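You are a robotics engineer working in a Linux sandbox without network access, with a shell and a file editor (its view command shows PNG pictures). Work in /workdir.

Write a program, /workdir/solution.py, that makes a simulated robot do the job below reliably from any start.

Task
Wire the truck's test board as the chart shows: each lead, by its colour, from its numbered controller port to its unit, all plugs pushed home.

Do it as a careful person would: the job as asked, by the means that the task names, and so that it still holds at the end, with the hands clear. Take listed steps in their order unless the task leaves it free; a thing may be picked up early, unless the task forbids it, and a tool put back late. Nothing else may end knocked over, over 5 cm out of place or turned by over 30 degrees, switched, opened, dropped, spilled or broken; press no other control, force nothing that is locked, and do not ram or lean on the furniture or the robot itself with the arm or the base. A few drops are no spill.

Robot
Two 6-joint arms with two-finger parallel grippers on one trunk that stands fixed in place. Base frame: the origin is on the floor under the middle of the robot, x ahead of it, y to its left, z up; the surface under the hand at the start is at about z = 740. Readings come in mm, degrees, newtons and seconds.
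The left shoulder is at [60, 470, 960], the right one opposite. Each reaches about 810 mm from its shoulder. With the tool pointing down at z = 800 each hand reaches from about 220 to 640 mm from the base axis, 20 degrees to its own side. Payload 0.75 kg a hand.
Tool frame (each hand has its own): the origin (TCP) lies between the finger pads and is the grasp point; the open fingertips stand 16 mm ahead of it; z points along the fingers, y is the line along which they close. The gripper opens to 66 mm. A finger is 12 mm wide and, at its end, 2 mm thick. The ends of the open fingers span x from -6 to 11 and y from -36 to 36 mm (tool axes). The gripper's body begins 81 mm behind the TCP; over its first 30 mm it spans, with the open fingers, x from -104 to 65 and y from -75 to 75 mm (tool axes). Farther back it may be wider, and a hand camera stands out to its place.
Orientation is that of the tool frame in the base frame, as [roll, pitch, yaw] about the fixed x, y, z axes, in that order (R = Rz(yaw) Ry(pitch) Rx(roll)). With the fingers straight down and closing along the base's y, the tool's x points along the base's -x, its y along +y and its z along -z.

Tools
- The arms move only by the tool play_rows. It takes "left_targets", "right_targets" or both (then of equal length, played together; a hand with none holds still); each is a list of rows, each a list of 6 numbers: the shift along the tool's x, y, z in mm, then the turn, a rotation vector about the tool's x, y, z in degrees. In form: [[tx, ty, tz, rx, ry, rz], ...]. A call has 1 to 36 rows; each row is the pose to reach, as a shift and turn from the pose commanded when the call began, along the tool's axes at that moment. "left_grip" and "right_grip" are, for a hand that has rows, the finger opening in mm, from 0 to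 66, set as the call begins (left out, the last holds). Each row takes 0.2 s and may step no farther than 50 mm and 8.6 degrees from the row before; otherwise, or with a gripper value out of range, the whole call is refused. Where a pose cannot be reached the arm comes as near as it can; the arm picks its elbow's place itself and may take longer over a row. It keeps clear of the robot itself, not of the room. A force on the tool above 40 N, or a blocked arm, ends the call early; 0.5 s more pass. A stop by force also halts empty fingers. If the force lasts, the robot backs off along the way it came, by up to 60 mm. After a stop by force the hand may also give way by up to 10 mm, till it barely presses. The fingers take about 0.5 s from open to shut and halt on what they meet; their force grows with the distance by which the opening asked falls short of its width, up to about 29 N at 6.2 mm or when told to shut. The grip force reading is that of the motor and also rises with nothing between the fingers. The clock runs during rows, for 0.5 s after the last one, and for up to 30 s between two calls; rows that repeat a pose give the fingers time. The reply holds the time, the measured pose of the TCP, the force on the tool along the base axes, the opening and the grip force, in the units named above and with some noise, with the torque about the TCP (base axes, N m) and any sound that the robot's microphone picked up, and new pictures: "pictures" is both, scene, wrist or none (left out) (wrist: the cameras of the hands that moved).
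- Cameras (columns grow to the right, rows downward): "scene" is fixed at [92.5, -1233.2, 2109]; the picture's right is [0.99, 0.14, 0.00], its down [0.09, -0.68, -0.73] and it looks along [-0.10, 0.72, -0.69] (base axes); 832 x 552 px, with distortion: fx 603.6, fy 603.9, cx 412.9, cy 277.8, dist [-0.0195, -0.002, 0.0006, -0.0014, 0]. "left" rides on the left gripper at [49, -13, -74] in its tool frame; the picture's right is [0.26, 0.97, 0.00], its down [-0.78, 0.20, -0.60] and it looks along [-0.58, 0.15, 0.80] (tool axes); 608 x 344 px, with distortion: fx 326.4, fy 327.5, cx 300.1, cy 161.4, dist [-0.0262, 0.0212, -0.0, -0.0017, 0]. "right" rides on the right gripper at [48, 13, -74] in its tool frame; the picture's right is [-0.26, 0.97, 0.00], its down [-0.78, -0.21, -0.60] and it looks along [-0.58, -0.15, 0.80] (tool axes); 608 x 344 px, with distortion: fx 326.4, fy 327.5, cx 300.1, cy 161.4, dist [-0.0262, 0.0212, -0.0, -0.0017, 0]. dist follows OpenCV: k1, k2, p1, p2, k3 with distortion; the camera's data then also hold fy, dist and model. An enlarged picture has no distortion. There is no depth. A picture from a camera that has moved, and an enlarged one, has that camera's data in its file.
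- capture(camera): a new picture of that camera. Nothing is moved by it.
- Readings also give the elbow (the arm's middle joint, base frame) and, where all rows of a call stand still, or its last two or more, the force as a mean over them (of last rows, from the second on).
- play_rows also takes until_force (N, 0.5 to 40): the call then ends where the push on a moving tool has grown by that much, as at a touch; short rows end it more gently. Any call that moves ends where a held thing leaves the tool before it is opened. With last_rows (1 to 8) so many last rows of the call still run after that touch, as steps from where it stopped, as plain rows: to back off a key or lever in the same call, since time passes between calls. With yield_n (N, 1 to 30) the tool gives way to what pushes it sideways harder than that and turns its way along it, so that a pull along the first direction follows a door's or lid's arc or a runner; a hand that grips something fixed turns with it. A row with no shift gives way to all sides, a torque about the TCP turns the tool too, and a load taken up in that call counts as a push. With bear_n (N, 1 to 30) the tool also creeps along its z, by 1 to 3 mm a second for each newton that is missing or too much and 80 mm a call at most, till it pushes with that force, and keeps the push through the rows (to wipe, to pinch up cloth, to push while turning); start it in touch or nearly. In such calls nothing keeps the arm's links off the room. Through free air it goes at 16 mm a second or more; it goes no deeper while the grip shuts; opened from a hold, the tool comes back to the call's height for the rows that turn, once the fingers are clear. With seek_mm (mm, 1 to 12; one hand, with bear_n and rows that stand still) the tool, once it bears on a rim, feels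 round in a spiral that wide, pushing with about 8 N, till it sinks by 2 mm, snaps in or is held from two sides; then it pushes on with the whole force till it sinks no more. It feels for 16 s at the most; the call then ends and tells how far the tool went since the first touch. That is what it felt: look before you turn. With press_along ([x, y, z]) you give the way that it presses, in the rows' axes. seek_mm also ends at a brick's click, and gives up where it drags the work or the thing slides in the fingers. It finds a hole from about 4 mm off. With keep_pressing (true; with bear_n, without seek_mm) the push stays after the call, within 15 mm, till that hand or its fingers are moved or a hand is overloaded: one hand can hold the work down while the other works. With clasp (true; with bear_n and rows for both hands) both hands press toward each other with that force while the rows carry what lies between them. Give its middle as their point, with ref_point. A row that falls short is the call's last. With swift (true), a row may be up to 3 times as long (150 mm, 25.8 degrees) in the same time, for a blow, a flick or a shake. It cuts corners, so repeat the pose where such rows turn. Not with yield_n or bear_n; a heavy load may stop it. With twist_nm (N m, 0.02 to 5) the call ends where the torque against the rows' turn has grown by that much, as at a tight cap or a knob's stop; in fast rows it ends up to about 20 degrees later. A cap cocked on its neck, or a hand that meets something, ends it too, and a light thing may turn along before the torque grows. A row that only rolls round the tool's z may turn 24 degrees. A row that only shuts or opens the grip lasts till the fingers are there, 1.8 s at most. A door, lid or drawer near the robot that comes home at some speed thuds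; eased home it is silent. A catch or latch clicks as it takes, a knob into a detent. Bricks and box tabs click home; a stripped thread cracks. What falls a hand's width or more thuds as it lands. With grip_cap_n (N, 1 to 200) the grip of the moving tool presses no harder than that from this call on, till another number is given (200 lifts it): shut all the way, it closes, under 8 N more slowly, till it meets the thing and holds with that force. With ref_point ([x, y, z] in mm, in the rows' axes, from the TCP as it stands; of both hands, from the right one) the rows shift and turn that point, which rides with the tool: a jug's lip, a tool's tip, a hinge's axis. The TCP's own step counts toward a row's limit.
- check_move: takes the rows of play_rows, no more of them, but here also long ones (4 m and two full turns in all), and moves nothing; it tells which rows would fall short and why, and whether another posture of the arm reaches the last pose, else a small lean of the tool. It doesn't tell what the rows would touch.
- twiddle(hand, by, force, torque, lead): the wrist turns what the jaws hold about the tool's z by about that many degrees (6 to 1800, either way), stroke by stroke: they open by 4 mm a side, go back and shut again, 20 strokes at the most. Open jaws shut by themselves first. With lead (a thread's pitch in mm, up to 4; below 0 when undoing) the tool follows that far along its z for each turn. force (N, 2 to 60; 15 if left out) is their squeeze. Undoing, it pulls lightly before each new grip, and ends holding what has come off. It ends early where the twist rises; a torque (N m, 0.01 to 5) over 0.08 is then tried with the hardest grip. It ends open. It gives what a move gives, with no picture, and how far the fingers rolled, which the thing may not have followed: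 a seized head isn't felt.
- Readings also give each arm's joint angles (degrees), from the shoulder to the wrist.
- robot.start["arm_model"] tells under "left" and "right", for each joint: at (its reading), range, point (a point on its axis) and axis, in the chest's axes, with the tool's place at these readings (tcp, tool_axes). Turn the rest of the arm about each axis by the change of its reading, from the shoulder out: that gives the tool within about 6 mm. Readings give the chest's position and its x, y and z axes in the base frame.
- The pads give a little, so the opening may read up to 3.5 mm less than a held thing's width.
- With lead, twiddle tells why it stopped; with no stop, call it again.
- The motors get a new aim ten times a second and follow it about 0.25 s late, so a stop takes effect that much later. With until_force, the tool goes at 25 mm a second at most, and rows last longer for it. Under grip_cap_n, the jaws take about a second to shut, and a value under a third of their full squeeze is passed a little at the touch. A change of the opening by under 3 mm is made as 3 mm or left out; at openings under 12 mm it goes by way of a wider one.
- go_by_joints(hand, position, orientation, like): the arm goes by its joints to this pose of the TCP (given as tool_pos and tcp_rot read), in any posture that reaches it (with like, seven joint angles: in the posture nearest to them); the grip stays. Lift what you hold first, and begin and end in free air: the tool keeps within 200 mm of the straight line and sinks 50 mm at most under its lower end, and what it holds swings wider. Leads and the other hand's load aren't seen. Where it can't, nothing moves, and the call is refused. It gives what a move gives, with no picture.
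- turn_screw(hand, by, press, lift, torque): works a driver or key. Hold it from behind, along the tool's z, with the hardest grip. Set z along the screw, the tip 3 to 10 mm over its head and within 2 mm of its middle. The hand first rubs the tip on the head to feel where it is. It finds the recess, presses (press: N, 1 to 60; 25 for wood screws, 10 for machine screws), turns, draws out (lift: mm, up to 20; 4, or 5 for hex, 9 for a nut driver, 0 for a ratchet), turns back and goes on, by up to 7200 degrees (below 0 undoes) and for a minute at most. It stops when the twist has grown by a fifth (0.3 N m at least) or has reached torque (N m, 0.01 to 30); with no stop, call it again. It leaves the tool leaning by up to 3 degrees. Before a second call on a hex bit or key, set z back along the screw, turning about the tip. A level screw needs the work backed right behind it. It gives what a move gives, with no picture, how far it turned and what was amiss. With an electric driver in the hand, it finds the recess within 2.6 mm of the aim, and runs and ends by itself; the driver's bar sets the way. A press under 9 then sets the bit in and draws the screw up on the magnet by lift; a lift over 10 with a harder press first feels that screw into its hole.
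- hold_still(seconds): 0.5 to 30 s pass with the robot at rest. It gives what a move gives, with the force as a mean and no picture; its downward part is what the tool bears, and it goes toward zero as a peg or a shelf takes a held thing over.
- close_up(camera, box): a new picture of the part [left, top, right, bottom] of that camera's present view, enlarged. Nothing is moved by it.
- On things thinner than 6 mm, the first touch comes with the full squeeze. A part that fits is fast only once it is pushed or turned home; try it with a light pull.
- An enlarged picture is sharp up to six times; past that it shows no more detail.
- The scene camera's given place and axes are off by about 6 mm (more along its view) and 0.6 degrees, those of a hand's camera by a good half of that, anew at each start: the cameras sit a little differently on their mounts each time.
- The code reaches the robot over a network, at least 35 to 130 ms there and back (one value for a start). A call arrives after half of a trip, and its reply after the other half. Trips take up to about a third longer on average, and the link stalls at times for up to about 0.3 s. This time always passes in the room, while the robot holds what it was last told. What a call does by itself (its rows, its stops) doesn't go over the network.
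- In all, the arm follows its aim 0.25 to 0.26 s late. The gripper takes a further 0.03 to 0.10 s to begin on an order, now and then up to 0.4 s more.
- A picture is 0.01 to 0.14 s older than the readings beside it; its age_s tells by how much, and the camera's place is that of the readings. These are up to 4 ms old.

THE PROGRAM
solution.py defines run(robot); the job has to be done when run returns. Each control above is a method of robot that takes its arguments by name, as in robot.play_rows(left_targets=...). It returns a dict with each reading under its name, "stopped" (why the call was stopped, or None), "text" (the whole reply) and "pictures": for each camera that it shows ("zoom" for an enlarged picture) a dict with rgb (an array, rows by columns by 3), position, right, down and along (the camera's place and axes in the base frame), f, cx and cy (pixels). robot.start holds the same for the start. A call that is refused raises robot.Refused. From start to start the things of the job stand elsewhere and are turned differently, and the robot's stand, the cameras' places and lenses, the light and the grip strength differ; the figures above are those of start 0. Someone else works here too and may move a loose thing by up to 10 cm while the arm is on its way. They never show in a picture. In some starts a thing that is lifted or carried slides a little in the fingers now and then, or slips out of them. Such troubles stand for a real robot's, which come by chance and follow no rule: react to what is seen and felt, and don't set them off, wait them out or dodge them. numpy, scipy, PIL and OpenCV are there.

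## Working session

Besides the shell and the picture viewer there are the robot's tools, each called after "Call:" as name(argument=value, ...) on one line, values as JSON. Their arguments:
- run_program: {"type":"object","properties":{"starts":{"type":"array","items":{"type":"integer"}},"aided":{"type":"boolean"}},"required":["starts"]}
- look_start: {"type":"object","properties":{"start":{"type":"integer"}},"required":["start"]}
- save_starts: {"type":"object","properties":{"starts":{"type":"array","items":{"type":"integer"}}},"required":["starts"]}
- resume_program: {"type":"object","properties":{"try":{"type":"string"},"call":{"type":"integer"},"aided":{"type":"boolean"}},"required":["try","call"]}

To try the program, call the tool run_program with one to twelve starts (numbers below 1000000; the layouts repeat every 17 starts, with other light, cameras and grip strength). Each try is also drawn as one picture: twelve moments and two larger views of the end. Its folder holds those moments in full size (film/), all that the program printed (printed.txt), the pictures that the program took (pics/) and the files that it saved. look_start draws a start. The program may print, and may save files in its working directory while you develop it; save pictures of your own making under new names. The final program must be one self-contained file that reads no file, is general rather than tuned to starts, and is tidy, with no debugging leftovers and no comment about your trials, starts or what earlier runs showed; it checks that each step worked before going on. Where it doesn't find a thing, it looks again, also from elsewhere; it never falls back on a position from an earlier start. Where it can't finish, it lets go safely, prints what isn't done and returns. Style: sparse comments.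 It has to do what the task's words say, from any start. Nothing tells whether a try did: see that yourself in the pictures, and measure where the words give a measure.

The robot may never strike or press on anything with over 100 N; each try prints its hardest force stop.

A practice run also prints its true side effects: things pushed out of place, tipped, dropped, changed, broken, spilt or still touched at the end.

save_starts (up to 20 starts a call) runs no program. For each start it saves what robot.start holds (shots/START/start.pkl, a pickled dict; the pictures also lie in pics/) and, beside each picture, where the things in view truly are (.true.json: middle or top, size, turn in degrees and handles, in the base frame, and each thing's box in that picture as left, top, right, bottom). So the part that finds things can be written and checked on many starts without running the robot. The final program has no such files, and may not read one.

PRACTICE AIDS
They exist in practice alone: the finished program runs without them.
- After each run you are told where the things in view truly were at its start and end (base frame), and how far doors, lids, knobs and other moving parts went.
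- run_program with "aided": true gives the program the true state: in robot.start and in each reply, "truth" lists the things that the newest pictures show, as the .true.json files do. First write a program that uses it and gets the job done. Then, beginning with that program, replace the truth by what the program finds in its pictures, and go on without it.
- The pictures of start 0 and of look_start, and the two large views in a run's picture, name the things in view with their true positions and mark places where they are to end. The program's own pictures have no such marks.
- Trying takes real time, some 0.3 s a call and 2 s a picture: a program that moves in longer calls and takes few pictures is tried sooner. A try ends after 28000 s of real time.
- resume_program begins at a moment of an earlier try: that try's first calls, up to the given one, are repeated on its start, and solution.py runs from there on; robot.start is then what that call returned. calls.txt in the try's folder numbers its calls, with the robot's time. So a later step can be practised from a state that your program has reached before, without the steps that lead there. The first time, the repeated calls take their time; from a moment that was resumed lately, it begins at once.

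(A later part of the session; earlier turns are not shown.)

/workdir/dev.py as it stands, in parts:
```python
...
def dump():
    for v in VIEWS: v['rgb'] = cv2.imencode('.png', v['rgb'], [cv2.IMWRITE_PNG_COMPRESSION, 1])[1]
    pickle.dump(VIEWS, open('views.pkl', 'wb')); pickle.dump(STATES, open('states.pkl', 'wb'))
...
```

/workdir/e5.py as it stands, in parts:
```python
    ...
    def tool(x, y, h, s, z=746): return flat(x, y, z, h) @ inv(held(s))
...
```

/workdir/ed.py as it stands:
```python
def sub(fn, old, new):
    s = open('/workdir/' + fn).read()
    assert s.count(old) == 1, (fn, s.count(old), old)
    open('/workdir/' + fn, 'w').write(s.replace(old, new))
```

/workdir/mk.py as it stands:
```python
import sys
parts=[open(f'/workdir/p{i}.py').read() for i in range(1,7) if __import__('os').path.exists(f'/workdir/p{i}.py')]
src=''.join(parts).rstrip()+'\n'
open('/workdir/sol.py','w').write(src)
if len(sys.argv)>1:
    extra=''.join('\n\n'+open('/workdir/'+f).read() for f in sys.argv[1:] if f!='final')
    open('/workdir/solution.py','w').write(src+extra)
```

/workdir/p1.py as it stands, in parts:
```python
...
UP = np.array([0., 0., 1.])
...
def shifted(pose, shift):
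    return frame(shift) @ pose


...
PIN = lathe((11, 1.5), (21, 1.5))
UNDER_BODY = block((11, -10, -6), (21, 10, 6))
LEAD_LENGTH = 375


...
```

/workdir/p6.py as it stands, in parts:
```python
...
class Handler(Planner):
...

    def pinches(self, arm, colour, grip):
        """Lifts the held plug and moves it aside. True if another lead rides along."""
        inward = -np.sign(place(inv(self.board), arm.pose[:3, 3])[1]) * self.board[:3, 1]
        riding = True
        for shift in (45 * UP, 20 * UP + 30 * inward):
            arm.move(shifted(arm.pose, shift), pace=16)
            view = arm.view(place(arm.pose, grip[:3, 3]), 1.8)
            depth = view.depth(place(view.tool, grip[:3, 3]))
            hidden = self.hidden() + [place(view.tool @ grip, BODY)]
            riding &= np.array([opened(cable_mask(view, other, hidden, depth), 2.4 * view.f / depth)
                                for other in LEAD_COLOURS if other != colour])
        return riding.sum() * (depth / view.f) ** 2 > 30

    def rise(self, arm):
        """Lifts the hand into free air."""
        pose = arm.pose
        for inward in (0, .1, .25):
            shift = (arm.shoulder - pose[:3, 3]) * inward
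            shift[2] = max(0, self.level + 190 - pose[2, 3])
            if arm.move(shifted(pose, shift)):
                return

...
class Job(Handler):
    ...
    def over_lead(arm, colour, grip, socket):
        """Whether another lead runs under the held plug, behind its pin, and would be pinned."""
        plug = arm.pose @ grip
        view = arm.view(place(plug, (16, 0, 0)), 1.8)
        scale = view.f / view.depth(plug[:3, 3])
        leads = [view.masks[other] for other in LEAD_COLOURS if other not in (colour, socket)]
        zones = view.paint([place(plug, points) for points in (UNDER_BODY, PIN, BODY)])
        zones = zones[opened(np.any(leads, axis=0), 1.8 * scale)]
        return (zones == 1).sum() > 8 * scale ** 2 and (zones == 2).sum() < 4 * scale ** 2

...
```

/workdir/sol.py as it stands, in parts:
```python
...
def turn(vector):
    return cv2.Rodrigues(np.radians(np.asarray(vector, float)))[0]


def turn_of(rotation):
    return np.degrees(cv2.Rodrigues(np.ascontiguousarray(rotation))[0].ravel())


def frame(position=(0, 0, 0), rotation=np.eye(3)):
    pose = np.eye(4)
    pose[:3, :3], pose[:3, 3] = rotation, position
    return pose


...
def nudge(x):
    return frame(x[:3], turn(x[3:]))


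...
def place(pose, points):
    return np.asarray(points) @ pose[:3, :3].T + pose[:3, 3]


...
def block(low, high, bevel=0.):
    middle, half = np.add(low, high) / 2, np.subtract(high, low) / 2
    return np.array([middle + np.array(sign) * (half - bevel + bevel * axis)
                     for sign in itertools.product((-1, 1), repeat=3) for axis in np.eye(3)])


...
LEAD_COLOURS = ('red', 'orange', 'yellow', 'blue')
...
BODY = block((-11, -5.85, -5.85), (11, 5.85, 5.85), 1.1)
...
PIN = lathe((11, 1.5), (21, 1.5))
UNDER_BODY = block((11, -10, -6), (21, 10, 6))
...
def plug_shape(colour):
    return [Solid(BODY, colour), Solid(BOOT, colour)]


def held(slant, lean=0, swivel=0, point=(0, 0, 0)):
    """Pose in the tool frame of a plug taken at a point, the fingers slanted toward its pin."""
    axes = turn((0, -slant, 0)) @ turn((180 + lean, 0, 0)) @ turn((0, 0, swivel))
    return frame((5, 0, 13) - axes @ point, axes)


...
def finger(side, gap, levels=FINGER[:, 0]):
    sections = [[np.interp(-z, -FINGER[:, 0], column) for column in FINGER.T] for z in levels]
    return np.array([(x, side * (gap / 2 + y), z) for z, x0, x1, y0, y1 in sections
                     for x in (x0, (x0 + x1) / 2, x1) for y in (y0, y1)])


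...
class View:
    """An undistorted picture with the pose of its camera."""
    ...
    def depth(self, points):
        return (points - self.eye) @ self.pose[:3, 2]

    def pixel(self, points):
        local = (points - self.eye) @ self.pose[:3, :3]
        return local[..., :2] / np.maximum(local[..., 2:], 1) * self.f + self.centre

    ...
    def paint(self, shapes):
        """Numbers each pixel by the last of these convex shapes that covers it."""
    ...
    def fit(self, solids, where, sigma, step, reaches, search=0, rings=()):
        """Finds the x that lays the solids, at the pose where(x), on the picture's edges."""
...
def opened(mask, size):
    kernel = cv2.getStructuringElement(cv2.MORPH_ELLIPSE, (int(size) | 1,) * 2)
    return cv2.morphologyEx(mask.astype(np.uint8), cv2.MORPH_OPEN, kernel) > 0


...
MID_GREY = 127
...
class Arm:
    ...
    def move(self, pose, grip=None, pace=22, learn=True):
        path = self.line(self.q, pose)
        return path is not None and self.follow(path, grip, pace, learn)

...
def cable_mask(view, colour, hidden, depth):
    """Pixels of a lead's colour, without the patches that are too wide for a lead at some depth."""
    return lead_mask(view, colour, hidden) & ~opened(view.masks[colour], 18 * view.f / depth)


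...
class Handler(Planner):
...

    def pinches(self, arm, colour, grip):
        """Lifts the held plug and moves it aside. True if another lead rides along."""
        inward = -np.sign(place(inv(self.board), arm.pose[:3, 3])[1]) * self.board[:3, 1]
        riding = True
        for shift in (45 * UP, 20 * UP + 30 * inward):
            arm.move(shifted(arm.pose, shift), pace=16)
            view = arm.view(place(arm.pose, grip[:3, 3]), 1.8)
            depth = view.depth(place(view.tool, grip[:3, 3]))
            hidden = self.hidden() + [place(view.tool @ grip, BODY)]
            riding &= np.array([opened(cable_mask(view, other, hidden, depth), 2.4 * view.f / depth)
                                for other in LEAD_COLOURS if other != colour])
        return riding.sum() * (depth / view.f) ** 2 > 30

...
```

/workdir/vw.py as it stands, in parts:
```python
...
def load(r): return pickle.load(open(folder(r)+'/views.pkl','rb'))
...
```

```bash
cd /workdir && cat vw.py && cat > cl.py <<'EOF'
import glob, json, os, pickle, sys
exec(open('sol.py').read())
np.set_printoptions(precision=2, suppress=True, linewidth=170)
def mount_of(side):
    axes = np.column_stack([(.2562 * side, .9666, 0), (-.7758, .2057 * side, -.5965), (-.5766, .1528 * side, .8026)])
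    return frame((48.65, -13 * side, -73.3 + .6 * side), turn(turn_of(axes)))
GAINS = {}
def gains(run, name):
    if (run, name) not in GAINS:
        f = sorted(glob.glob(f'{run}/pics/*_{name}.png'))[1]
        GAINS[run, name] = MID_GREY / np.percentile(cv2.imread(f)[..., ::-1] + .5, 60, axis=(0, 1))
    return GAINS[run, name]
def cleanview(f, side):
    j = json.load(open(f[:-4] + '.json')); run = f.split('/pics')[0]
    pose = frame(j['position'], turn(turn_of(np.column_stack([j['right'], j['down'], j['along']]))))
    j['rgb'] = cv2.imread(f)[..., ::-1]
    v = View(j, pose, gains(run, 'left' if side > 0 else 'right'))
    v.tool = pose @ inv(mount_of(side)); v.side = side
    v.blockers = [place(v.tool, finger(s, 10)) for s in (1, -1)]
    return v
def held_plug(v, colour=None):
    """colour, grip"""
    exp = held(28); keep = v.blockers
    body = v.paint([place(v.tool @ exp, BODY)]) > 0
    if colour is None:
        colour = max(LEAD_COLOURS, key=lambda c: (v.masks[c] & body).sum())
    if (v.masks[colour] & body).sum() < .25 * body.sum(): return None, None
    v.blockers = [place(v.tool, finger(-v.side, 10))]
    fits = [v.fit(plug_shape(colour), lambda x: g @ nudge(x), (4, 2, 3, 1, 4, 1), 1, (16, 12, 7, 4, 3), search=30)
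            for g in [v.tool @ exp @ frame((a, 0, 0)) for a in (0, -7, 7)]]
    v.blockers = keep
    best = max(fits, key=lambda f: f.count)
    return (colour, inv(v.tool) @ best.pose) if best.support > .4 else (None, None)
def label(im, t):
    im = im.copy(); cv2.putText(im, t, (3, 16), 0, .55, (0, 0, 0), 4); cv2.putText(im, t, (3, 16), 0, .55, (255, 255, 255), 1); return im
def sheet(ims, cols, out='v/a.png'):
    while len(ims) % cols: ims.append(0 * ims[0])
    cv2.imwrite(out, np.vstack([np.hstack(ims[i:i + cols]) for i in range(0, len(ims), cols)]))
EOF
cat > t18.py <<'EOF'
from cl import *
from multiprocessing import Pool
def one(f):
    j = json.load(open(f[:-4] + '.json'))
    if not (560 < j['f'] < 610 and j['position'][2] < 835 and abs(j['along'][2]) < .45): return None
    side = 1 if j['right'][2] < 0 else -1
    v = cleanview(f, side); c, g = held_plug(v)
    if c is None: return None
    return f, side, c, g
if __name__ == '__main__':
    fs = sorted(f for r in ('048', '049', '052') for f in glob.glob(f'runs/{r}_*/pics/*_zoom.png'))
    with Pool(os.cpu_count()) as p: R = [r for r in p.map(one, fs, 8) if r]
    pickle.dump(R, open('hover.pkl', 'wb')); print(len(fs), len(R))
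EOF
nproc; time OMP_NUM_THREADS=1 python t18.py
```

```text
from sol import *
import pickle, sys, glob
np.set_printoptions(precision=2, suppress=True, linewidth=170)
def folder(r):
    return r if '/' in r else sorted(glob.glob(f'/workdir/runs/{r}*'))[0]
def load(r): return pickle.load(open(folder(r)+'/views.pkl','rb'))
def mkview(d):
    rgb=cv2.imdecode(d['rgb'],1)
    v=View(dict(rgb=rgb,f=d['f'],cx=d['centre'][0],cy=d['centre'][1]),d['pose'],np.ones(3))
    v.blockers=d['blockers']; v.tool=d['tool']; return v
def draw(v,im,solids,pose,step,col=(0,255,255)):
    P,N,C=v.outline(solids,pose,step)
    for u in v.pixel(place(pose,P)): cv2.circle(im,(int(u[0]*4),int(u[1]*4)),4,col,-1,cv2.LINE_AA,2)
def sheet(ims,cols,w,out='v/a.png'):
    ims=[cv2.resize(im,(w,int(w*344/608)),interpolation=cv2.INTER_AREA) for im in ims]
    while len(ims)%cols: ims.append(ims[0]*0)
    cv2.imwrite('/workdir/'+out,np.vstack([np.hstack(ims[i:i+cols]) for i in range(0,len(ims),cols)]))
def label(im,t):
    im=np.ascontiguousarray(im[::-1,::-1]); cv2.putText(im,t,(4,24),0,.8,(0,255,255),2); return im
if __name__=='__main__':
    V=load(sys.argv[1]); cols,w=int(sys.argv[2]),int(sys.argv[3]); ks=[]
    for a in sys.argv[4:]:
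        ks+=list(range(int(a.split('-')[0]),int(a.split('-')[-1])+1))
    ims=[]
    for k in ks:
        if k>=len(V): break
        d=V[k]; v=mkview(d); im=np.ascontiguousarray(v.rgb[...,::-1])
        D=d.get('draw',[]); B=[x for x in D if len(x[0])>3]; P=[x for x in D if len(x[0])<=3]
        if d['f']>400 and P: P=[P[-1]] if len(P)!=3 else [max(P,key=lambda x:x[4])]
        for solids,pose,step,*_ in sorted(B,key=lambda x:-x[4])[:1]+P: draw(v,im,[Solid(*s) for s in solids],pose,step,(0,255,255) if len(solids)>3 else (0,255,0))
        ims.append(label(im,f"{k} {d['arm'][0]}"))
    sheet(ims,cols,w)
2
3462 604
real	0m59.441s
user	1m41.238s
sys	0m5.510s
```

```bash
cd /workdir && cat > t19.py <<'EOF'
from cl import *
R=pickle.load(open('hover.pkl','rb'))
ims=[]; n=0
for f,side,c,g in R:
    v=cleanview(f,side); plug=v.tool@g
    if plug[2,3]>812: continue
    n+=1
    scale=v.f/v.depth(plug[:3,3])
    under=v.paint([place(plug,p) for p in (UNDER_BODY,PIN,BODY)])
    best=None
    for o in LEAD_COLOURS:
        if o==c: continue
        m=opened(v.masks[o],1.8*scale)&~opened(v.masks[o],7*scale)
        z=np.bincount(under[m],minlength=4)[1:]/scale**2
        if z.sum()>5 and (best is None or z.sum()>best[1].sum()): best=o,z
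    if best:
        o,z=best
        px=v.pixel(place(plug,(10,0,0))).astype(int)
        im=cv2.getRectSubPix(np.ascontiguousarray(v.rgb[...,::-1]),(300,240),(float(px[0]),float(px[1])))[::-1,::-1]
        name=f.split('start')[1].replace('/pics/',':')[:-9]
        ims.append(label(cv2.resize(im,(237,190)),f'{name} {o[0]} {z[0]:.0f} {z[1]:.0f} {z[2]:.0f}'))
print(n,len(ims)); sheet(ims,8)
EOF
python t19.py
```

```text
323 96
```

View /workdir/v/a.png

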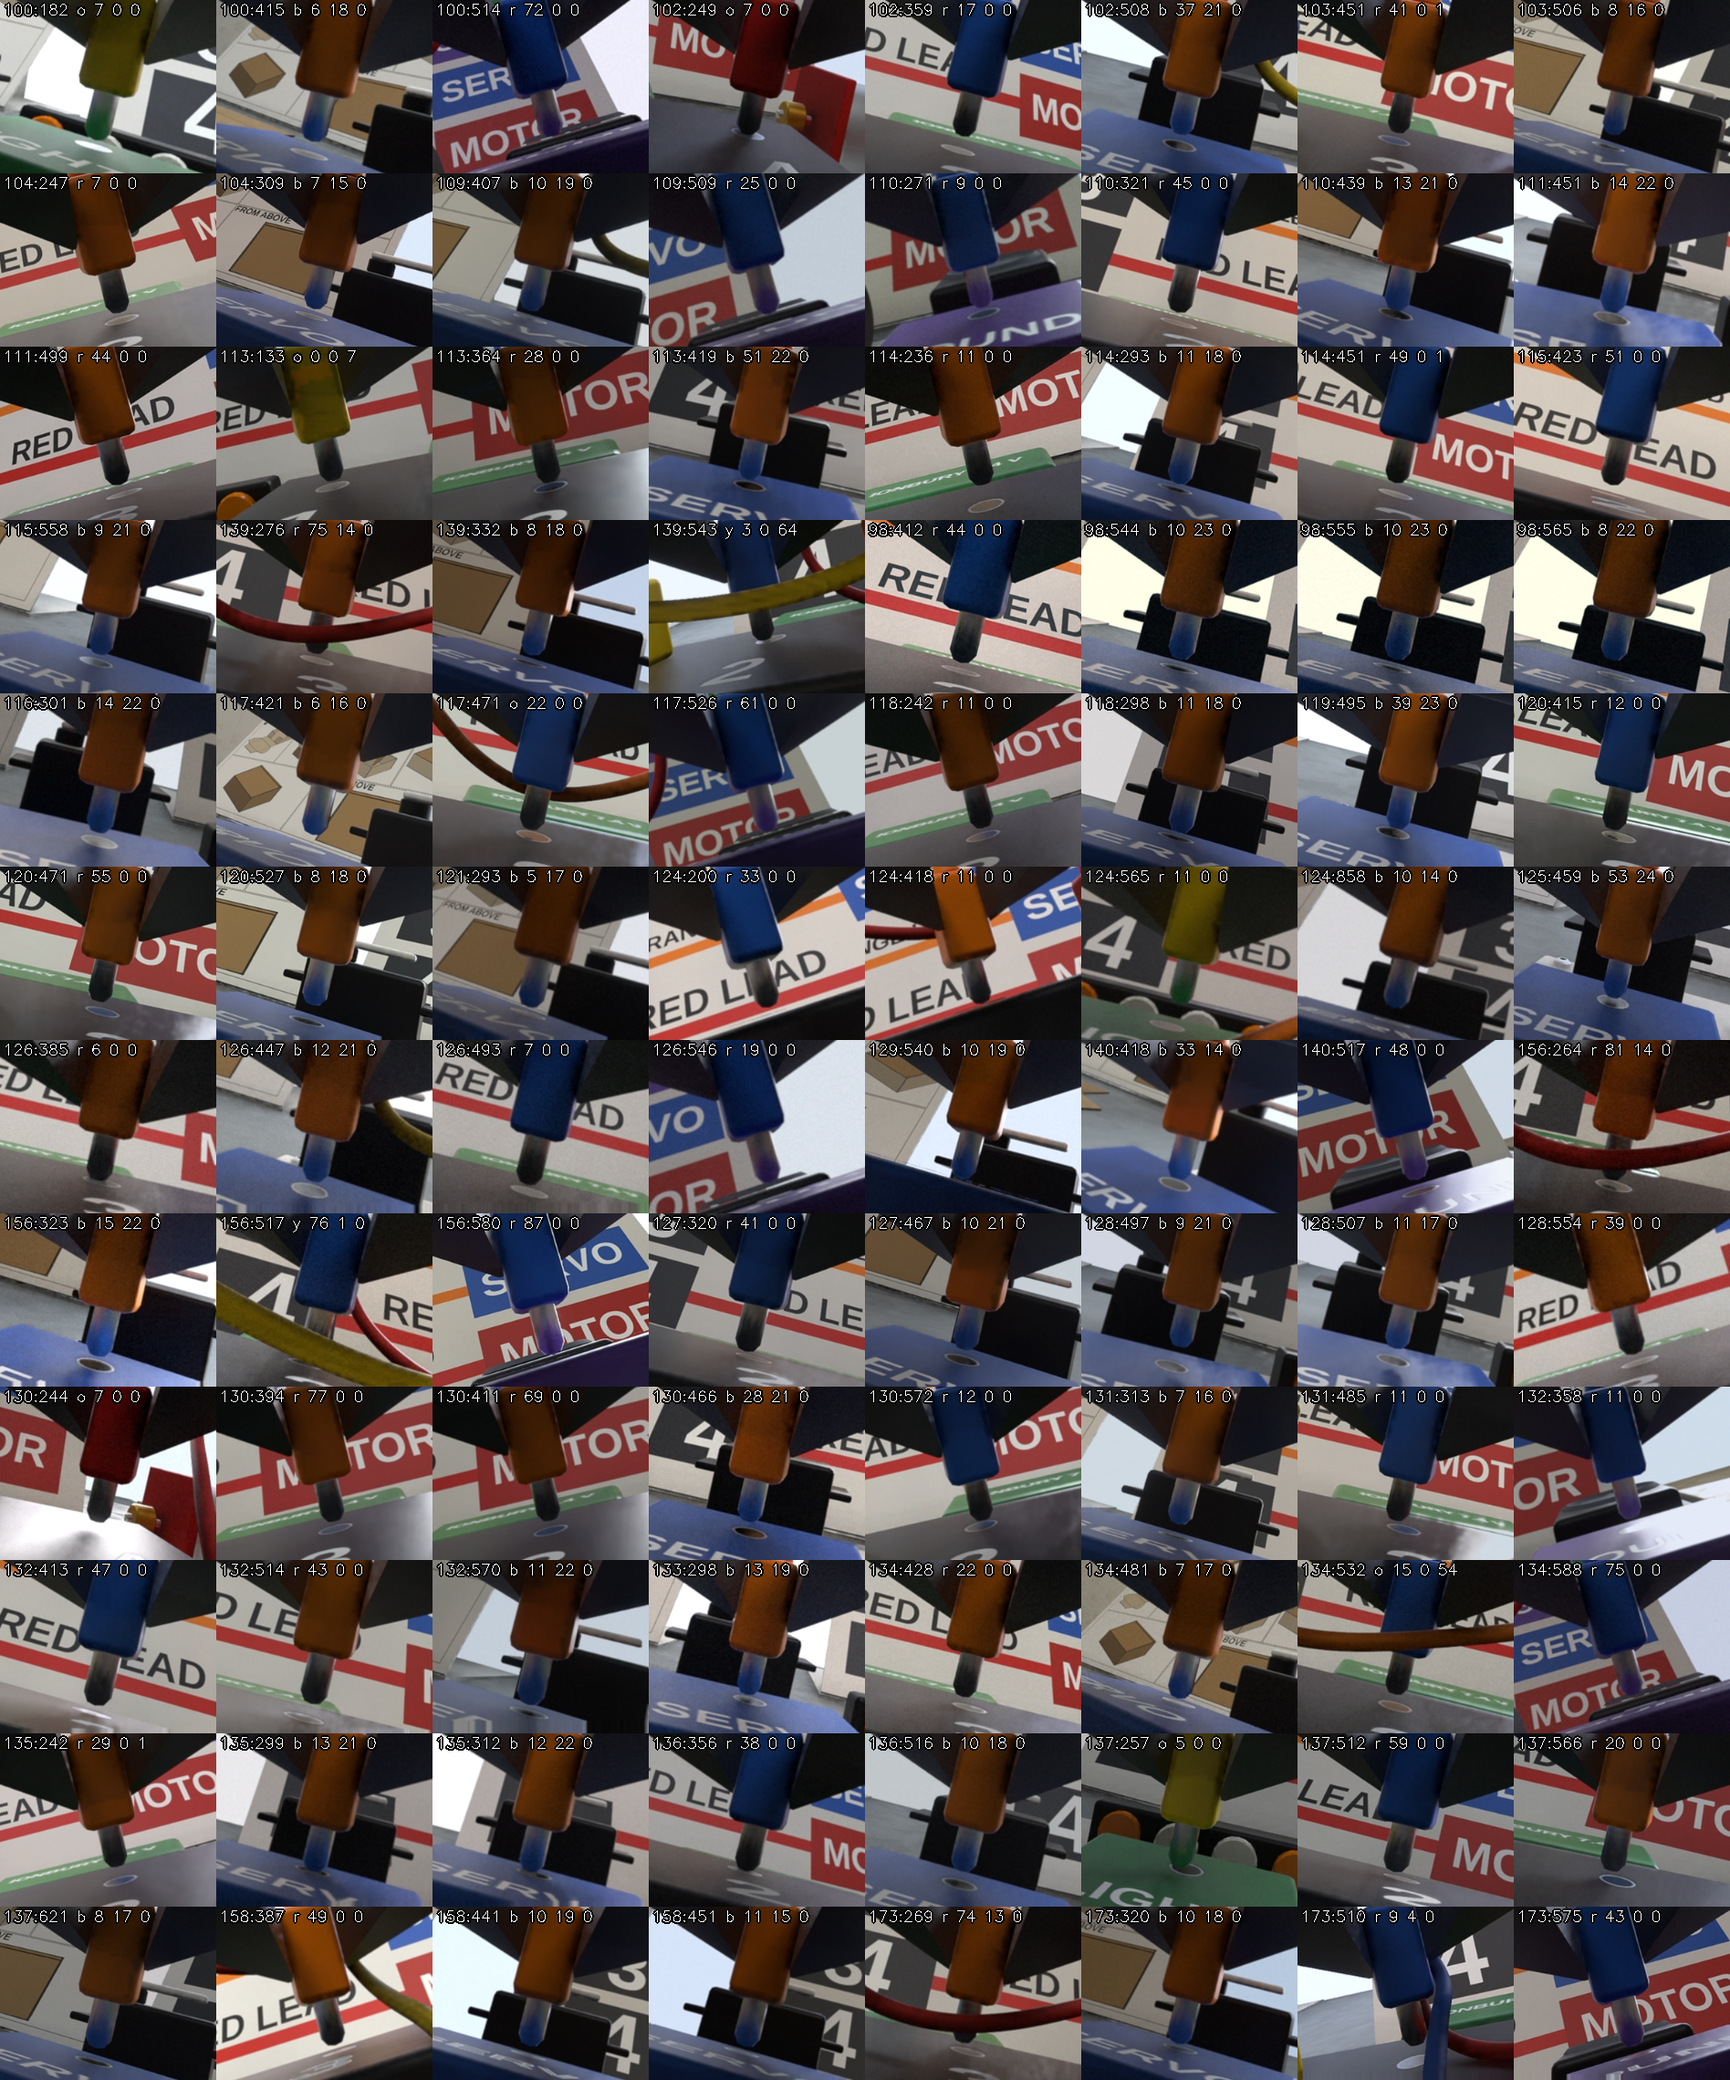

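```bash
cd /workdir && python - <<'EOF'
from ed import sub
sub('p6.py', "(zones == 2).sum() < 4 * scale ** 2", "(zones > 1).sum() < 6 * scale ** 2")
EOF
cat > t20.py <<'EOF'
from cl import *
from multiprocessing import Pool
def pairs():
    for run in sorted(glob.glob('runs/0[2-5]*_start*')):
        if int(run[5:8]) < 27: continue
        fs = sorted(glob.glob(run + '/pics/*_zoom.json'))
        J = [json.load(open(f)) for f in fs]
        for f, g, a, b in zip(fs, fs[1:], J, J[1:]):
            d = np.subtract(b['position'], a['position'])
            if 560 < a['f'] < 610 and abs(a['f'] - b['f']) < 1 and abs(d[2] - 20) < 7 and abs(norm(d[:2]) - 30) < 7 and a['along'][2] < -.3:
                yield f[:-5] + '.png', g[:-5] + '.png'
def one(p):
    for side in (1, -1):
        v = cleanview(p[0], side); c, g = held_plug(v)
        if c: 
            px = v.pixel(place(v.tool @ g, np.array([(0, 0, 0), (15, 0, 0.)])))
            if np.sign(px[1, 0] - px[0, 0]) == side: return p, side, c, g
    return p, 1, None, None
if __name__ == '__main__':
    P = list(pairs())
    with Pool(2) as p: R = p.map(one, P)
    pickle.dump(R, open('pinchpairs.pkl', 'wb')); print(len(R), sum(r[2] is None for r in R))
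EOF
time OMP_NUM_THREADS=1 python t20.py
```

```text
88 1
real	0m22.091s
user	0m24.816s
sys	0m1.778s
```

```bash
cd /workdir && cat > t21.py <<'EOF'
from cl import *
R=pickle.load(open('pinchpairs.pkl','rb'))
ims=[]
for p,side,c,g in R:
    if c is None: continue
    vs=[cleanview(f,side) for f in p]; M=[]
    for v in vs:
        depth=v.depth(place(v.tool,g[:3,3])); s=v.f/depth
        hidden=[place(v.tool@g,BODY)]
        M.append(np.array([opened(cable_mask(v,o,hidden,depth),2.4*s) for o in LEAD_COLOURS if o!=c]))
    old=(M[0]&M[1]).sum()/s**2
    near=v.paint([place(v.tool@g,block((-30,-16,-6),(22,16,6)))])>0
    each=np.array([(m&near).sum((1,2))/s**2 for m in M]); k=each.min(0).argmax()
    name=p[0].split('start')[1].replace('/pics/',':')[:-9]
    if old>5 or each.min(0).max()>5:
        px=v.pixel(place(v.tool@g,(0,0,0)))
        t=np.hstack([cv2.resize(cv2.getRectSubPix(np.ascontiguousarray(v.rgb[...,::-1]),(300,330),(float(px[0]),172.)),(158,174)) for v in vs])
        ims.append(label(t,f'{name} old {old:.0f} new {each[0,k]:.0f} {each[1,k]:.0f}'))
print(len(ims)); sheet(ims,6)
EOF
python t21.py
```

```text
39
```

View /workdir/v/a.png

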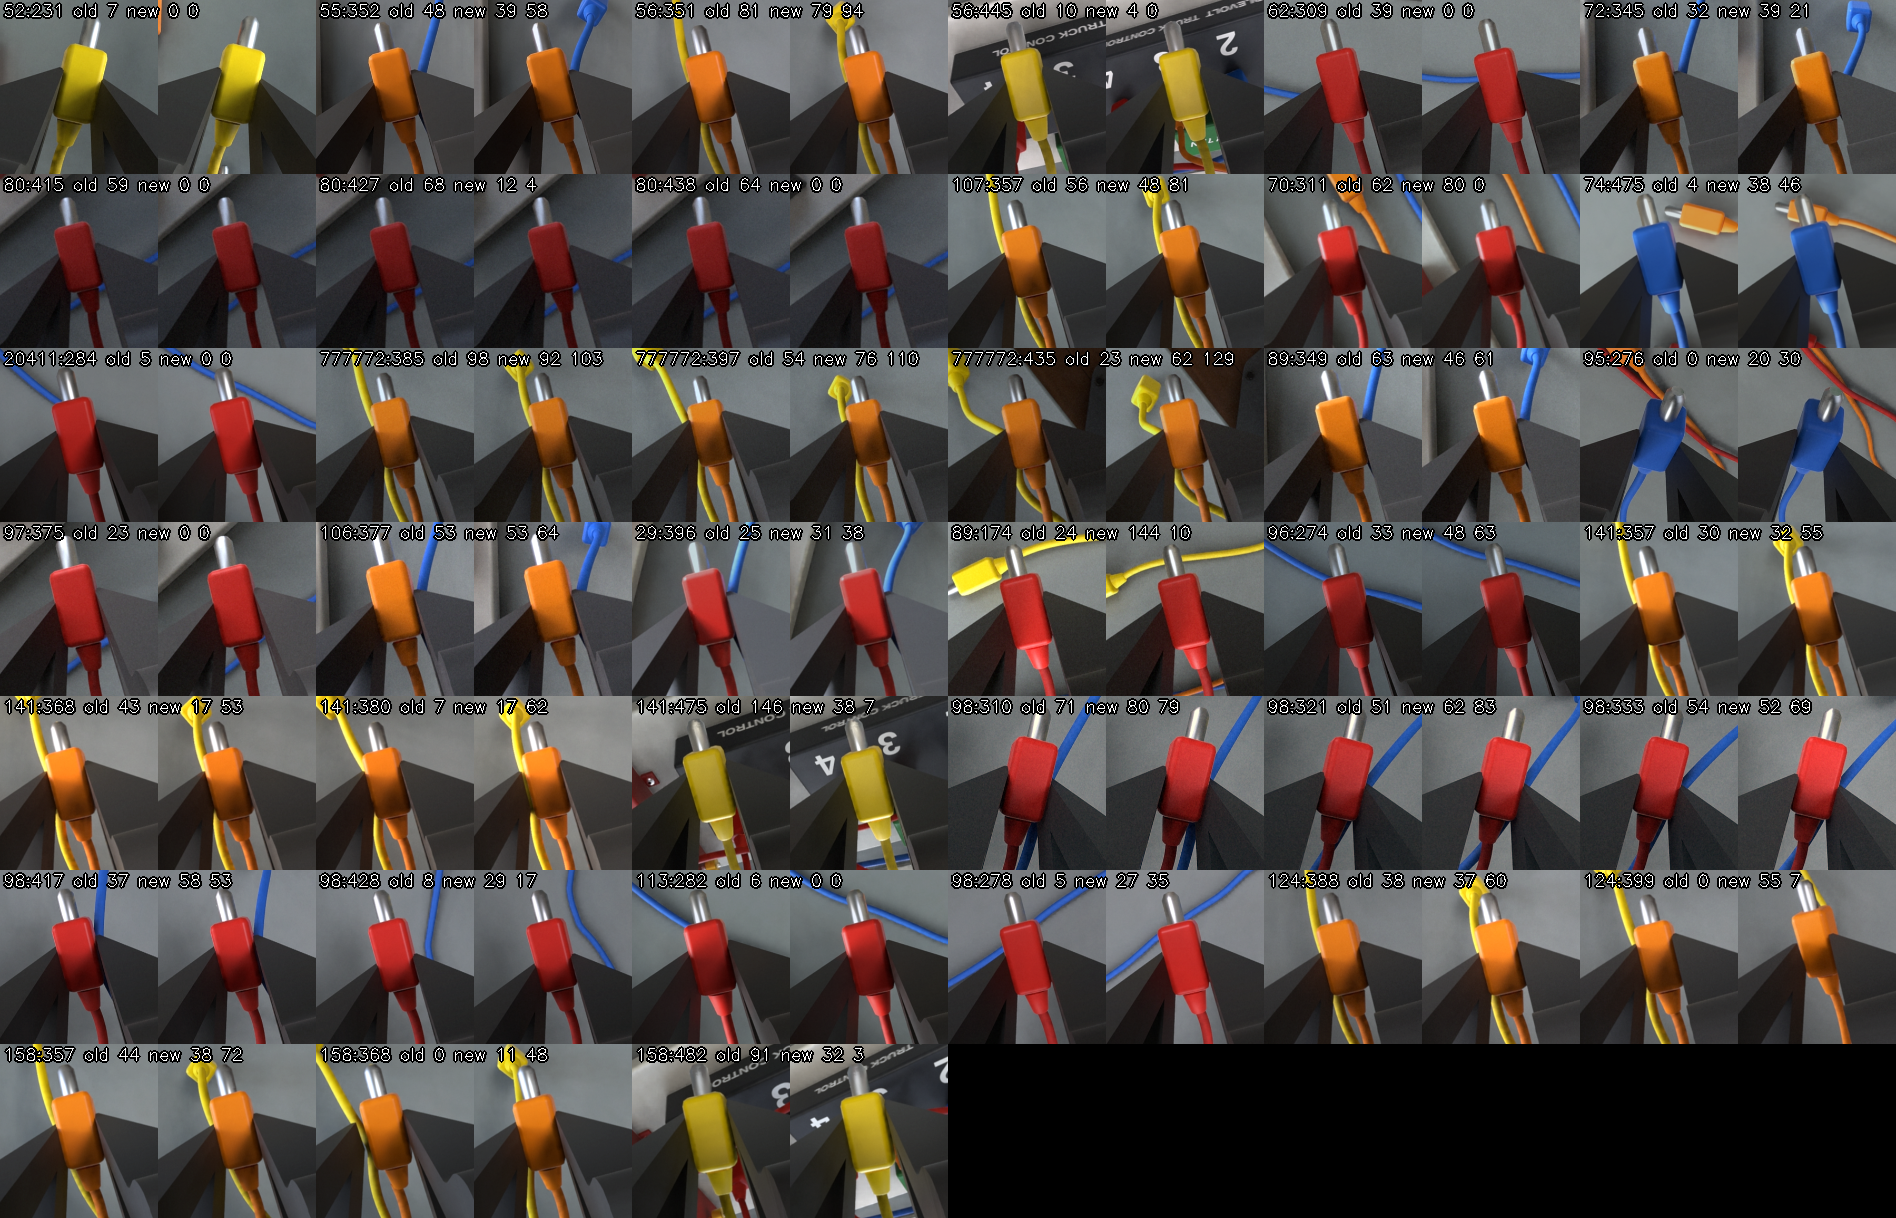

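```bash
cd /workdir && cat > t22.py <<'EOF'
from cl import *
R=pickle.load(open('pinchpairs.pkl','rb'))
out=[]
for p,side,c,g in R:
    if c is None: continue
    v=cleanview(p[1],side)
    depth=v.depth(place(v.tool,g[:3,3])); s=v.f/depth
    hidden=[place(v.tool@g,BODY)]
    row=[]
    for size in (2.4,2.8):
      M=np.array([opened(cable_mask(v,o,hidden,depth),size*s) for o in LEAD_COLOURS if o!=c])
      for w,back in ((16,-30),(12,-30),(16,-12)):
        near=v.paint([place(v.tool@g,block((back,-w,-6),(22,w,6)))])>0
        row.append((M&near).sum()/s**2)
    out.append((row,p[0].split('start')[1].replace('/pics/',':')[:-9]))
for row,n in sorted(out,reverse=True):
    if max(row)>1: print(n,np.round(row))
EOF
python t22.py; ls -d runs/*start{5,22,39,56,73,90,107,124,141,158,777772} 2>/dev/null | while read d; do echo $d $(ls $d | grep -c states) $(wc -l < $d/calls.txt); done; cat lg.sh
```

```text
777772:435 [129. 116. 100. 112. 104.  88.]
777772:397 [110. 110.  68.  81.  81.  66.]
777772:385 [103. 103.  52. 101. 101.  52.]
56:351 [94. 94. 53. 91. 91. 52.]
98:321 [83. 61. 62. 72. 58. 52.]
107:357 [81. 81. 50. 60. 60. 50.]
98:310 [79. 77. 52. 59. 59. 38.]
158:357 [72. 72. 72. 71. 71. 71.]
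98:333 [69. 45. 57. 67. 43. 57.]
106:377 [64. 20. 64. 64. 19. 64.]
96:274 [63. 43. 63.  0.  0.  0.]
141:380 [62.  5. 62. 61.  5. 61.]
89:349 [61. 17. 61. 61. 16. 61.]
124:388 [60. 60. 60. 54. 54. 54.]
55:352 [58. 22. 58. 57. 22. 57.]
74:475 [57. 57. 46. 50. 50. 40.]
141:357 [55. 54. 55. 49. 48. 49.]
141:368 [53.  0. 53. 39.  0. 39.]
98:417 [53. 25. 53. 50. 25. 50.]
158:368 [48. 25. 23. 40. 17. 23.]
29:396 [38. 18. 38. 28.  8. 28.]
98:278 [35. 25. 35.  0.  0.  0.]
95:276 [30. 30. 30.  0.  0.  0.]
72:345 [21.  0. 22. 21.  0. 21.]
130:304 [18. 11. 18.  0.  0.  0.]
98:428 [17.  4. 17.  0.  0.  0.]
56:445 [15. 15.  0.  0.  0.  0.]
49:275 [14.  0. 14. 14.  0. 14.]
89:174 [10.  0. 10.  9.  0.  9.]
124:399 [7. 7. 7. 0. 0. 0.]
141:475 [7. 7. 0. 4. 4. 0.]
80:427 [4. 4. 0. 0. 0. 0.]
66:269 [4. 0. 4. 4. 0. 4.]
158:482 [3. 3. 0. 0. 0. 0.]
100:277 [3. 3. 3. 0. 0. 0.]
runs/013_start5 0 46
runs/017_start5 0 285
runs/018_start5 1 311
runs/021_start5 1 557
runs/022_start5 1 488
runs/023_start5 1 486
runs/024_start5 1 585
runs/025_start22 1 461
runs/028_start22 1 76
runs/029_start39 1 618
runs/031_start56 1 545
runs/032_start56 1 568
runs/033_start73 1 536
runs/033_start90 1 538
runs/036_start107 1 544
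runs/040_start777772 0 617
runs/043_start141 0 616
runs/049_start124 0 981
runs/050_start124 1 52
runs/051_start124 1 578
runs/052_start158 0 764
#!/bin/bash
# brief log: lg.sh RUN [extra regex]
d=$(ls -d runs/$1* | head -1)
grep -E "plan|take|enter|push|seat_gap|lay_down|resting|STOP|REFUSED|FAILED|heard|Error|calibrate|carry False|watch False|in_hand none|inspect|press_home${2:+|$2}" $d/log.txt | cut -c1-${W:-150}
```

```bash
cd /workdir && git status 2>/dev/null | head -3; grep -n "zones" p6.py; python - <<'EOF'
from ed import sub
s=open('p6.py').read()
a=s.index("    def pinches(self, arm, colour, grip):"); b=s.index("    def rise(self, arm):")
new='''    def pinches(self, arm, colour, grip):
        """Lifts the held plug. True if another lead rides along: it then looks thick nearby."""
        inward = -np.sign(place(inv(self.board), arm.pose[:3, 3])[1]) * self.board[:3, 1]
        arm.move(shifted(arm.pose, 65 * UP + 30 * inward), pace=12)
        plug = arm.pose @ grip
        view = arm.view(plug[:3, 3], 1.8)
        depth, hidden = view.depth(plug[:3, 3]), self.hidden() + [place(plug, BODY)]
        thick = [opened(cable_mask(view, other, hidden, depth), 2.8 * view.f / depth)
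                 for other in LEAD_COLOURS if other != colour]
        near = view.paint([place(plug, AROUND_BODY)]) > 0
        return (near & thick).sum() * (depth / view.f) ** 2 > 18

'''
open('p6.py','w').write(s[:a]+new+s[b:])
sub('p1.py',"UNDER_BODY = block((11, -10, -6), (21, 10, 6))\n","UNDER_BODY = block((11, -10, -6), (21, 10, 6))\nAROUND_BODY = block((-30, -16, -6), (22, 16, 6))\n")
EOF
python mk.py final; W=210 ./lg.sh 036_start107 'survey|pinches' | grep -E "plan|survey|pinches|take"
```

```text
425:        zones = view.paint([place(plug, points) for points in (UNDER_BODY, PIN, BODY)])
426:        zones = zones[opened(np.any(leads, axis=0), 1.8 * scale)]
427:        return (zones == 1).sum() > 8 * scale ** 2 and (zones > 1).sum() < 6 * scale ** 2
[76 v35] survey red(383,184,745 95 s0.94) yellow(318,-216,745 -92 s0.91) red(411,-159,744 -85 s0.91) yellow(312,127,745 91 s0.91) blue(412,-288,745 -82 s0.90) blue(367,53,745 97 s0.89) orange(336,204,745 86 s0.
[76 v35] plan 8.1 r blue(367,53,745 97 s0.89) (28,) ->purple; 67
[86 v38] take True
[121 v44] survey yellow(318,-216,745 -92 s0.91) red(413,-159,745 -85 s0.88) yellow(312,127,745 91 s0.87) orange(315,-140,745 -93 s0.87) orange(336,203,745 88 s0.84) red(383,182,745 93 s0.81) blue(415,-380,745 -
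[121 v44] plan -24.9 r blue(415,-380,745 -175 s0.69) (28,) ->2; 54
[131 v47] take True
[178 v60] survey red(383,183,745 95 s0.93) red(411,-159,745 -85 s0.92) yellow(312,127,745 91 s0.91) yellow(318,-216,745 -92 s0.89) orange(315,-140,745 -93 s0.85) orange(336,203,745 88 s0.83) [('orange', 'yellow
[178 v60] plan 14.6 r red(411,-159,745 -85 s0.92) (28,) ->4; 43
[190 v63] take True
[222 v68] survey yellow(312,128,745 91 s0.85) orange(336,203,745 86 s0.85) red(397,127,744 122 s0.83) orange(316,-139,745 -89 s0.72) []
[222 v68] plan -15.0 l red(397,127,744 122 s0.83) (0, 0, 0, (0, 0, 0)) ->(array([287., -19.]), 160); 115
[233 v70] take True
[240 v71] survey yellow(311,127,745 91 s0.91) red(281,-19,745 172 s0.87) yellow(318,-218,745 -92 s0.83) orange(315,-142,745 -104 s0.76) []
[240 v71] plan -24.9 r red(281,-19,745 172 s0.87) (28,) ->red; 34
[252 v74] take True
[299 v87] survey yellow(318,-216,745 -93 s0.93) yellow(312,127,745 91 s0.91) orange(315,-140,745 -94 s0.86) orange(336,202,745 87 s0.81) [('orange', 'yellow'), ('orange', 'yellow'), ('orange', 'yellow')]
[299 v87] plan 16.7 r orange(315,-140,745 -94 s0.86) (28,) ->3; 35
[315 v92] pinches True
[326 v95] pinches False
[326 v95] take True
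[347 v105] survey orange(275,-149,745 -117 s0.94) orange(369,170,745 63 s0.91) yellow(312,127,745 99 s0.91) yellow(334,-214,745 -72 s0.91) [('orange', 'yellow'), ('orange', 'yellow')]
[347 v105] plan 8.7 r orange(275,-149,745 -117 s0.94) (28,) ->3; 32
[359 v108] take True
[391 v113] survey yellow(312,127,745 98 s0.86) orange(374,149,744 129 s0.86) []
[391 v113] plan -24.7 l orange(374,149,744 129 s0.86) (28,) ->blue; 18
[403 v116] take True
[435 v121] survey yellow(312,126,745 99 s0.88) yellow(334,-216,745 -72 s0.82) []
[435 v121] plan 2.8 r yellow(334,-216,745 -72 s0.82) (28,) ->1; 22
[447 v124] take True
[479 v129] survey yellow(322,146,745 162 s0.90) []
[479 v129] plan -24.9 l yellow(322,146,745 162 s0.90) (28,) ->green; 4
[491 v132] take True
```

```bash
cd /workdir && cat p5.py
```

```text
# ---------------------------------------------------------------- the bench: what stands where

Sighting = namedtuple('Sighting', 'arm read camera whiten')
STAND = ((-200, -600, 0), (178, 600, 860))
# For the left hand: y of the target on the board, the hand's azimuth and tilt, and the distance.
BOARD_LOOKS = ((40, -70, 10, 330), (110, -90, -25, 330), (60, -10, 30, 280), (150, 0, 0, 280),
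               (110, 90, -25, 330))


def whitening(covariance, floor):
    return np.linalg.cholesky(inv(covariance + np.diag(np.square(floor)))).T


def stand_room(spheres):
    """Distance of some spheres from the robot's stand."""
    return (box_distance(spheres[:, :3], [STAND]) - spheres[:, 3]).min()


def apart(plug, other):
    return norm((plug.pose - other.pose)[:3, 3])


def coincide(plug, other):
    return plug.colour == other.colour and apart(plug, other) < 15


class Bench:
    """Keeps the places of the board and the plugs, and moves the hands about to look at them."""

    def __init__(self, robot):
        self.link = Link(robot)
        self.arms = [Arm(self.link, 'left'), Arm(self.link, 'right')]
        self.board, self.level = None, 740.
        self.seated = {}  # socket: Plug, its pose in the board frame
        self.loose, self.missed, self.cables, self.crossings = [], [], {}, []

    def other(self, arm):
        return self.arms[arm is self.arms[0]]

    def boxes(self):
        """What stands on and behind the board, in its frame."""
        plugs = [bounds(place(plug.pose, np.vstack([BODY, BOOT]))) for plug in self.seated.values()]
        return SUPPORTS + plugs + [BACK_ROW, CHART_ROOM]

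    def arm_room(self, arm, spheres):
        """Distance of an arm's spheres from the other arm and from the trunk."""
        other = self.other(arm)
        theirs = other.spheres(other.q, other.gap)
        gaps = norm(spheres[:, None, :3] - theirs[:, :3], axis=2) - spheres[:, 3:] - theirs[:, 3]
        return min(gaps.min(), (norm(spheres[:, :2], axis=1) - spheres[:, 3]).min() - 110)

    def board_room(self, spheres):
        local = place(inv(self.board), spheres[:, :3])
        return (box_distance(local, self.boxes()) - spheres[:, 3]).min()

    def air_room(self, arm, q):
        """How far an arm keeps from the space that the leads, the chart and the other arm need."""
        spheres = arm.spheres(q, arm.gap)
        room = min((spheres[:, 2] - spheres[:, 3]).min() - self.level - 130,
                   self.arm_room(arm, spheres) - 35)
        if self.board is not None:
            arches = ((-120, -260, 0), (60, 260, 170 if self.seated else 90))
            local = place(inv(self.board), spheres[:, :3])
            room = min(room, (box_distance(local, [arches, CHART_ROOM]) - spheres[:, 3]).min())
        return room

    def travel(self, arm, q, grip=None):
        """Takes an empty hand through free air. True if it arrived."""
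        least = min(0, self.air_room(arm, arm.q), self.air_room(arm, q)) - 5
        for rise in (None, 0, 60, 120):
            path = np.linspace(arm.q, q, 17) if rise is None else arm.swing(arm.q, q, rise)
            if all(self.air_room(arm, at) > least and arm.strain(at) < np.inf for at in path[1:]):
                return arm.follow(path, grip, pace=28)
        return False

    def park(self, arm):
        q = arm.inverse(frame((320, 450 * arm.side, self.level + 290), pointing(0, 10)))
        if np.abs(q - arm.q).max() > 5:
            if not self.travel(arm, q, 66):
                arm.move(shifted(arm.pose, (-30, 60 * arm.side, 40)))
                self.travel(arm, q, 66)
            arm.anchor()

    def face(self, arm, target, azimuth, tilt, distance, cost=lambda q: 0):
        """Turns the camera to a target, from as near the wished direction as the arm can."""
        options = []
        for a, t, d in itertools.product((0, -1, 1, -2, 2), (0, -1, 1, 2, 3), (0, -1, 1, 2, 3)):
            q = arm.aimed(target, azimuth + 15 * a, tilt + 10 * t, distance + 50 * d)
            if arm.strain(q) < np.inf:
                options.append(((abs(a) + abs(t) + abs(d)) / 2 + arm.strain(q) + cost(q), q))
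        options.sort(key=lambda option: option[0])
        clear = (q for _, q in options if self.air_room(arm, q) > 0)
        return any(self.travel(arm, q, 66) for q in itertools.islice(clear, 8))

    def on_board(self, *point):
        return place(self.board, point)

    def free_sockets(self):
        return [socket for socket in SOCKETS if socket not in self.seated]

    def calibrate(self):
        """Finds the board, and from its pictures the joints' offsets and the cameras' mounts."""
        self.board, sightings, fingers = None, [], {}
        pairs = {arm: [] for arm in self.arms}

        def sight(arm):
            view, read = arm.view(), arm.q - arm.offsets
            arm.grip(34)
            pairs[arm].append((view, arm.view()))
            fit = fit_fingers(pairs[arm], arm.given_mount)
            if fit.count > 90:
                fingers[arm] = fit
            known = any(sighting.arm is arm for sighting in sightings)
            fit = find_board(view, self.level, self.board if known else None, self.free_sockets())
            if fit:
                sightings.append(Sighting(arm, read, inv(fit.pose) @ view.pose,
                                          whitening(4 * fit.covariance, [.6] * 3 + [.12] * 3)))
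                self.adjust(sightings, fingers)
            return fit

        for arm in self.arms:
            self.park(self.other(arm))
            s = arm.side
            for x, y in ((520, 0), (520, 200 * s), (380, 0), (520, -200 * s), (640, 100 * s)):
                if self.face(arm, (x, y, self.level), -60 * s, 10, 470) and sight(arm):
                    break
            if self.board is None:
                continue
            for y, azimuth, tilt, distance in BOARD_LOOKS:
                if self.face(arm, self.on_board(-30, y * s, 30), azimuth * s, tilt, distance):
                    sight(arm)
        if any(sum(sighting.arm is arm for sighting in sightings) < 3 for arm in self.arms):
            return False
        return len(fingers) == 2 and self.adjust(sightings, fingers) < 3

    def adjust(self, sightings, fingers):
        """Fits both arms and the board to all sightings. Gives the worst sighting's misfit."""
        first = sightings[0]
        seen = first.arm.forward(first.read) @ first.arm.given_mount @ inv(first.camera)
        rough = flat(seen[0, 3], seen[1, 3], 740, heading(seen[:, 0]))

        def residuals(x):
            board, own = rough @ flat(*x[24:]), dict(zip(self.arms, x[:24].reshape(2, 12)))
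            misses = [whiten @ difference(board @ camera, arm.forward(read + own[arm][:6])
                                          @ arm.given_mount @ nudge(own[arm][6:]))
                      for arm, read, camera, whiten in sightings]
            misses += [whitening(4 * fit.covariance, [.1] * 3 + [.02] * 3) @ (own[arm][6:] - fit.x)
                       for arm, fit in fingers.items()]
            return np.concatenate(misses)

        sigma = [1.5, 1.5, 1.5, 3, 3, 4, 3, 3, 6, .4, .4, .4] * 2 + [100, 100, 2, 20]
        x, _ = estimate(residuals, sigma, rounds=3, outlier=1e4)
        x, _ = estimate(residuals, sigma, x, rounds=3, outlier=3)
        for arm, own in zip(self.arms, x[:24].reshape(2, 12)):
            arm.offsets, arm.mount = own[:6], arm.given_mount @ nudge(own[6:])
        self.board = rough @ flat(*x[24:])
        self.level = self.board[2, 3]
        return np.sqrt(np.mean(residuals(x).reshape(-1, 6) ** 2, axis=1)).max()

    def read_chart(self):
        """The wiring on which two pictures of the chart agree."""
        readings = []
        for distance, y in itertools.product((520, 440), (-70, 0, -140, -210, 70, -280, 140)):
            for arm in reversed(self.arms):
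                self.park(self.other(arm))
                if self.face(arm, self.on_board(230, y, 150), -15 * arm.side, 35, distance):
                    wiring = read_chart(arm.view(), self.board)
                    if wiring and wiring in readings:
                        return wiring
                    readings.append(wiring)
        return None

    def track_board(self, view):
        """Finds the board in a picture and takes over its place if it has moved."""
        fit = find_board(view, self.level, self.board, self.free_sockets())
        if fit and fit.count > 90:
            near = place(inv(self.board), view.on_level(view.centre, self.level + 30))
            near = np.clip(near, (-50, -220, 30), (0, 220, 30))
            if norm((place(fit.pose, near) - place(self.board, near))[:2]) > 6:
                self.board = shifted(levelled(fit.pose), (self.level - fit.pose[2, 3]) * UP)
        return fit

    def hidden(self):
        return [place(self.board, block(*box)) for box in self.boxes()]

    def perched(self, plug):
        return plug.pose[2, 3] > self.level + 12

    def cramped(self, plug):
        return self.perched(plug) or cramped(plug.pose[:3, 3], self.board)

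    def alike(self, colour):
        """Shapes around the things on the board that have a lead's colour."""
        boxes = [bounds(solid.points, 3) for solid in BOARD if solid.colour == colour]
        boxes += [bounds(place(plug.pose, BODY), 4)
                  for plug in self.seated.values() if plug.colour == colour]
        boxes += [BACK_ROW] * (colour in ('red', 'orange'))
        return [place(self.board, block(*box)) for box in boxes]

    def plugs_in(self, view, colour):
        return find_plugs(view, colour, self.board, self.alike(colour))

    def other_leads(self, view, colour):
        """Pixels of the leads that have another colour."""
        masks = [view.masks[other] & (view.paint(self.alike(other)) == 0)
                 for other in LEAD_COLOURS if other != colour]
        return ~opened(~opened(np.any(masks, axis=0), 5), 3)

    def table_looks(self):
        """Rounds of looks for the left hand: x and y of the target, azimuth, tilt and distance."""
        back = self.board[0, 3]
        middle = (back + 180) / 2
        return [[(middle, 40, -90, -15, 380), (middle, 230, 90, -25, 400)],
                [(middle + 130, 280, 90, -25, 380), (middle - 60, 140, -90, -25, 300)],
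                [(back - 90, 40, 0, -10, 300), (back - 90, 190, 0, -10, 300),
                 (back, 120, -45, -15, 330)],
                [(middle + 60, 120, 0, -10, 300), (middle, 450, 90, -20, 380)]]

    def survey(self, wanted, side=1):
        """Looks for loose plugs, first from one side, till it has so many of each colour."""
        found, self.crossings = [], []
        self.cables = {colour: np.zeros((0, 3)) for colour in LEAD_COLOURS}
        piled = sum(count > 0 for count in wanted.values()) > 1
        rounds = self.table_looks()
        for looks, arm in itertools.product(rounds, self.arms[::side]):
            self.park(self.other(arm))
            for look in looks:
                (x, y, azimuth, tilt, distance), s = look, arm.side
                if not self.face(arm, (x, y * s, self.level), azimuth * s, tilt, distance):
                    continue
                views = [arm.view()]
                self.track_board(views[0])
                for along in (150, 50, -50) if piled and look == rounds[0][0] else ():
                    views.append(arm.view((x, along * s, self.level), 2.5))
                    self.crossings += find_crossings(views[-1], self.hidden())
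                for view, colour in itertools.product(views, filter(self.lacks, LEAD_COLOURS)):
                    found += self.plugs_in(view, colour)
                    points = cable_points(view, colour, self.level, self.hidden())
                    self.cables[colour] = np.vstack([self.cables[colour], points])
                self.loose = self.likeliest(found)
                if all(sum(plug.colour == colour for plug in self.loose) >= count
                       for colour, count in wanted.items()) and (not piled or s != side):
                    return

    def lacks(self, colour):
        """How many of a lead's plugs are still loose."""
        return 2 - sum(plug.colour == colour for plug in self.seated.values())

    def likeliest(self, found):
        """Of the plugs seen, the best ones that the leads can account for."""
        fixed = [plug._replace(pose=self.board @ plug.pose) for plug in self.seated.values()]
        loose = []
        for plug in sorted(found, key=lambda plug: -plug.score):
            spans = [apart(plug, other) for other in fixed + loose if other.colour == plug.colour]
            if (len(spans) < 2 and all(20 < span < LEAD_LENGTH for span in spans)
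                    and sum(coincide(plug, other) for other in self.missed) < 3):
                loose.append(plug._replace(pose=levelled(plug.pose)))
        return loose
```

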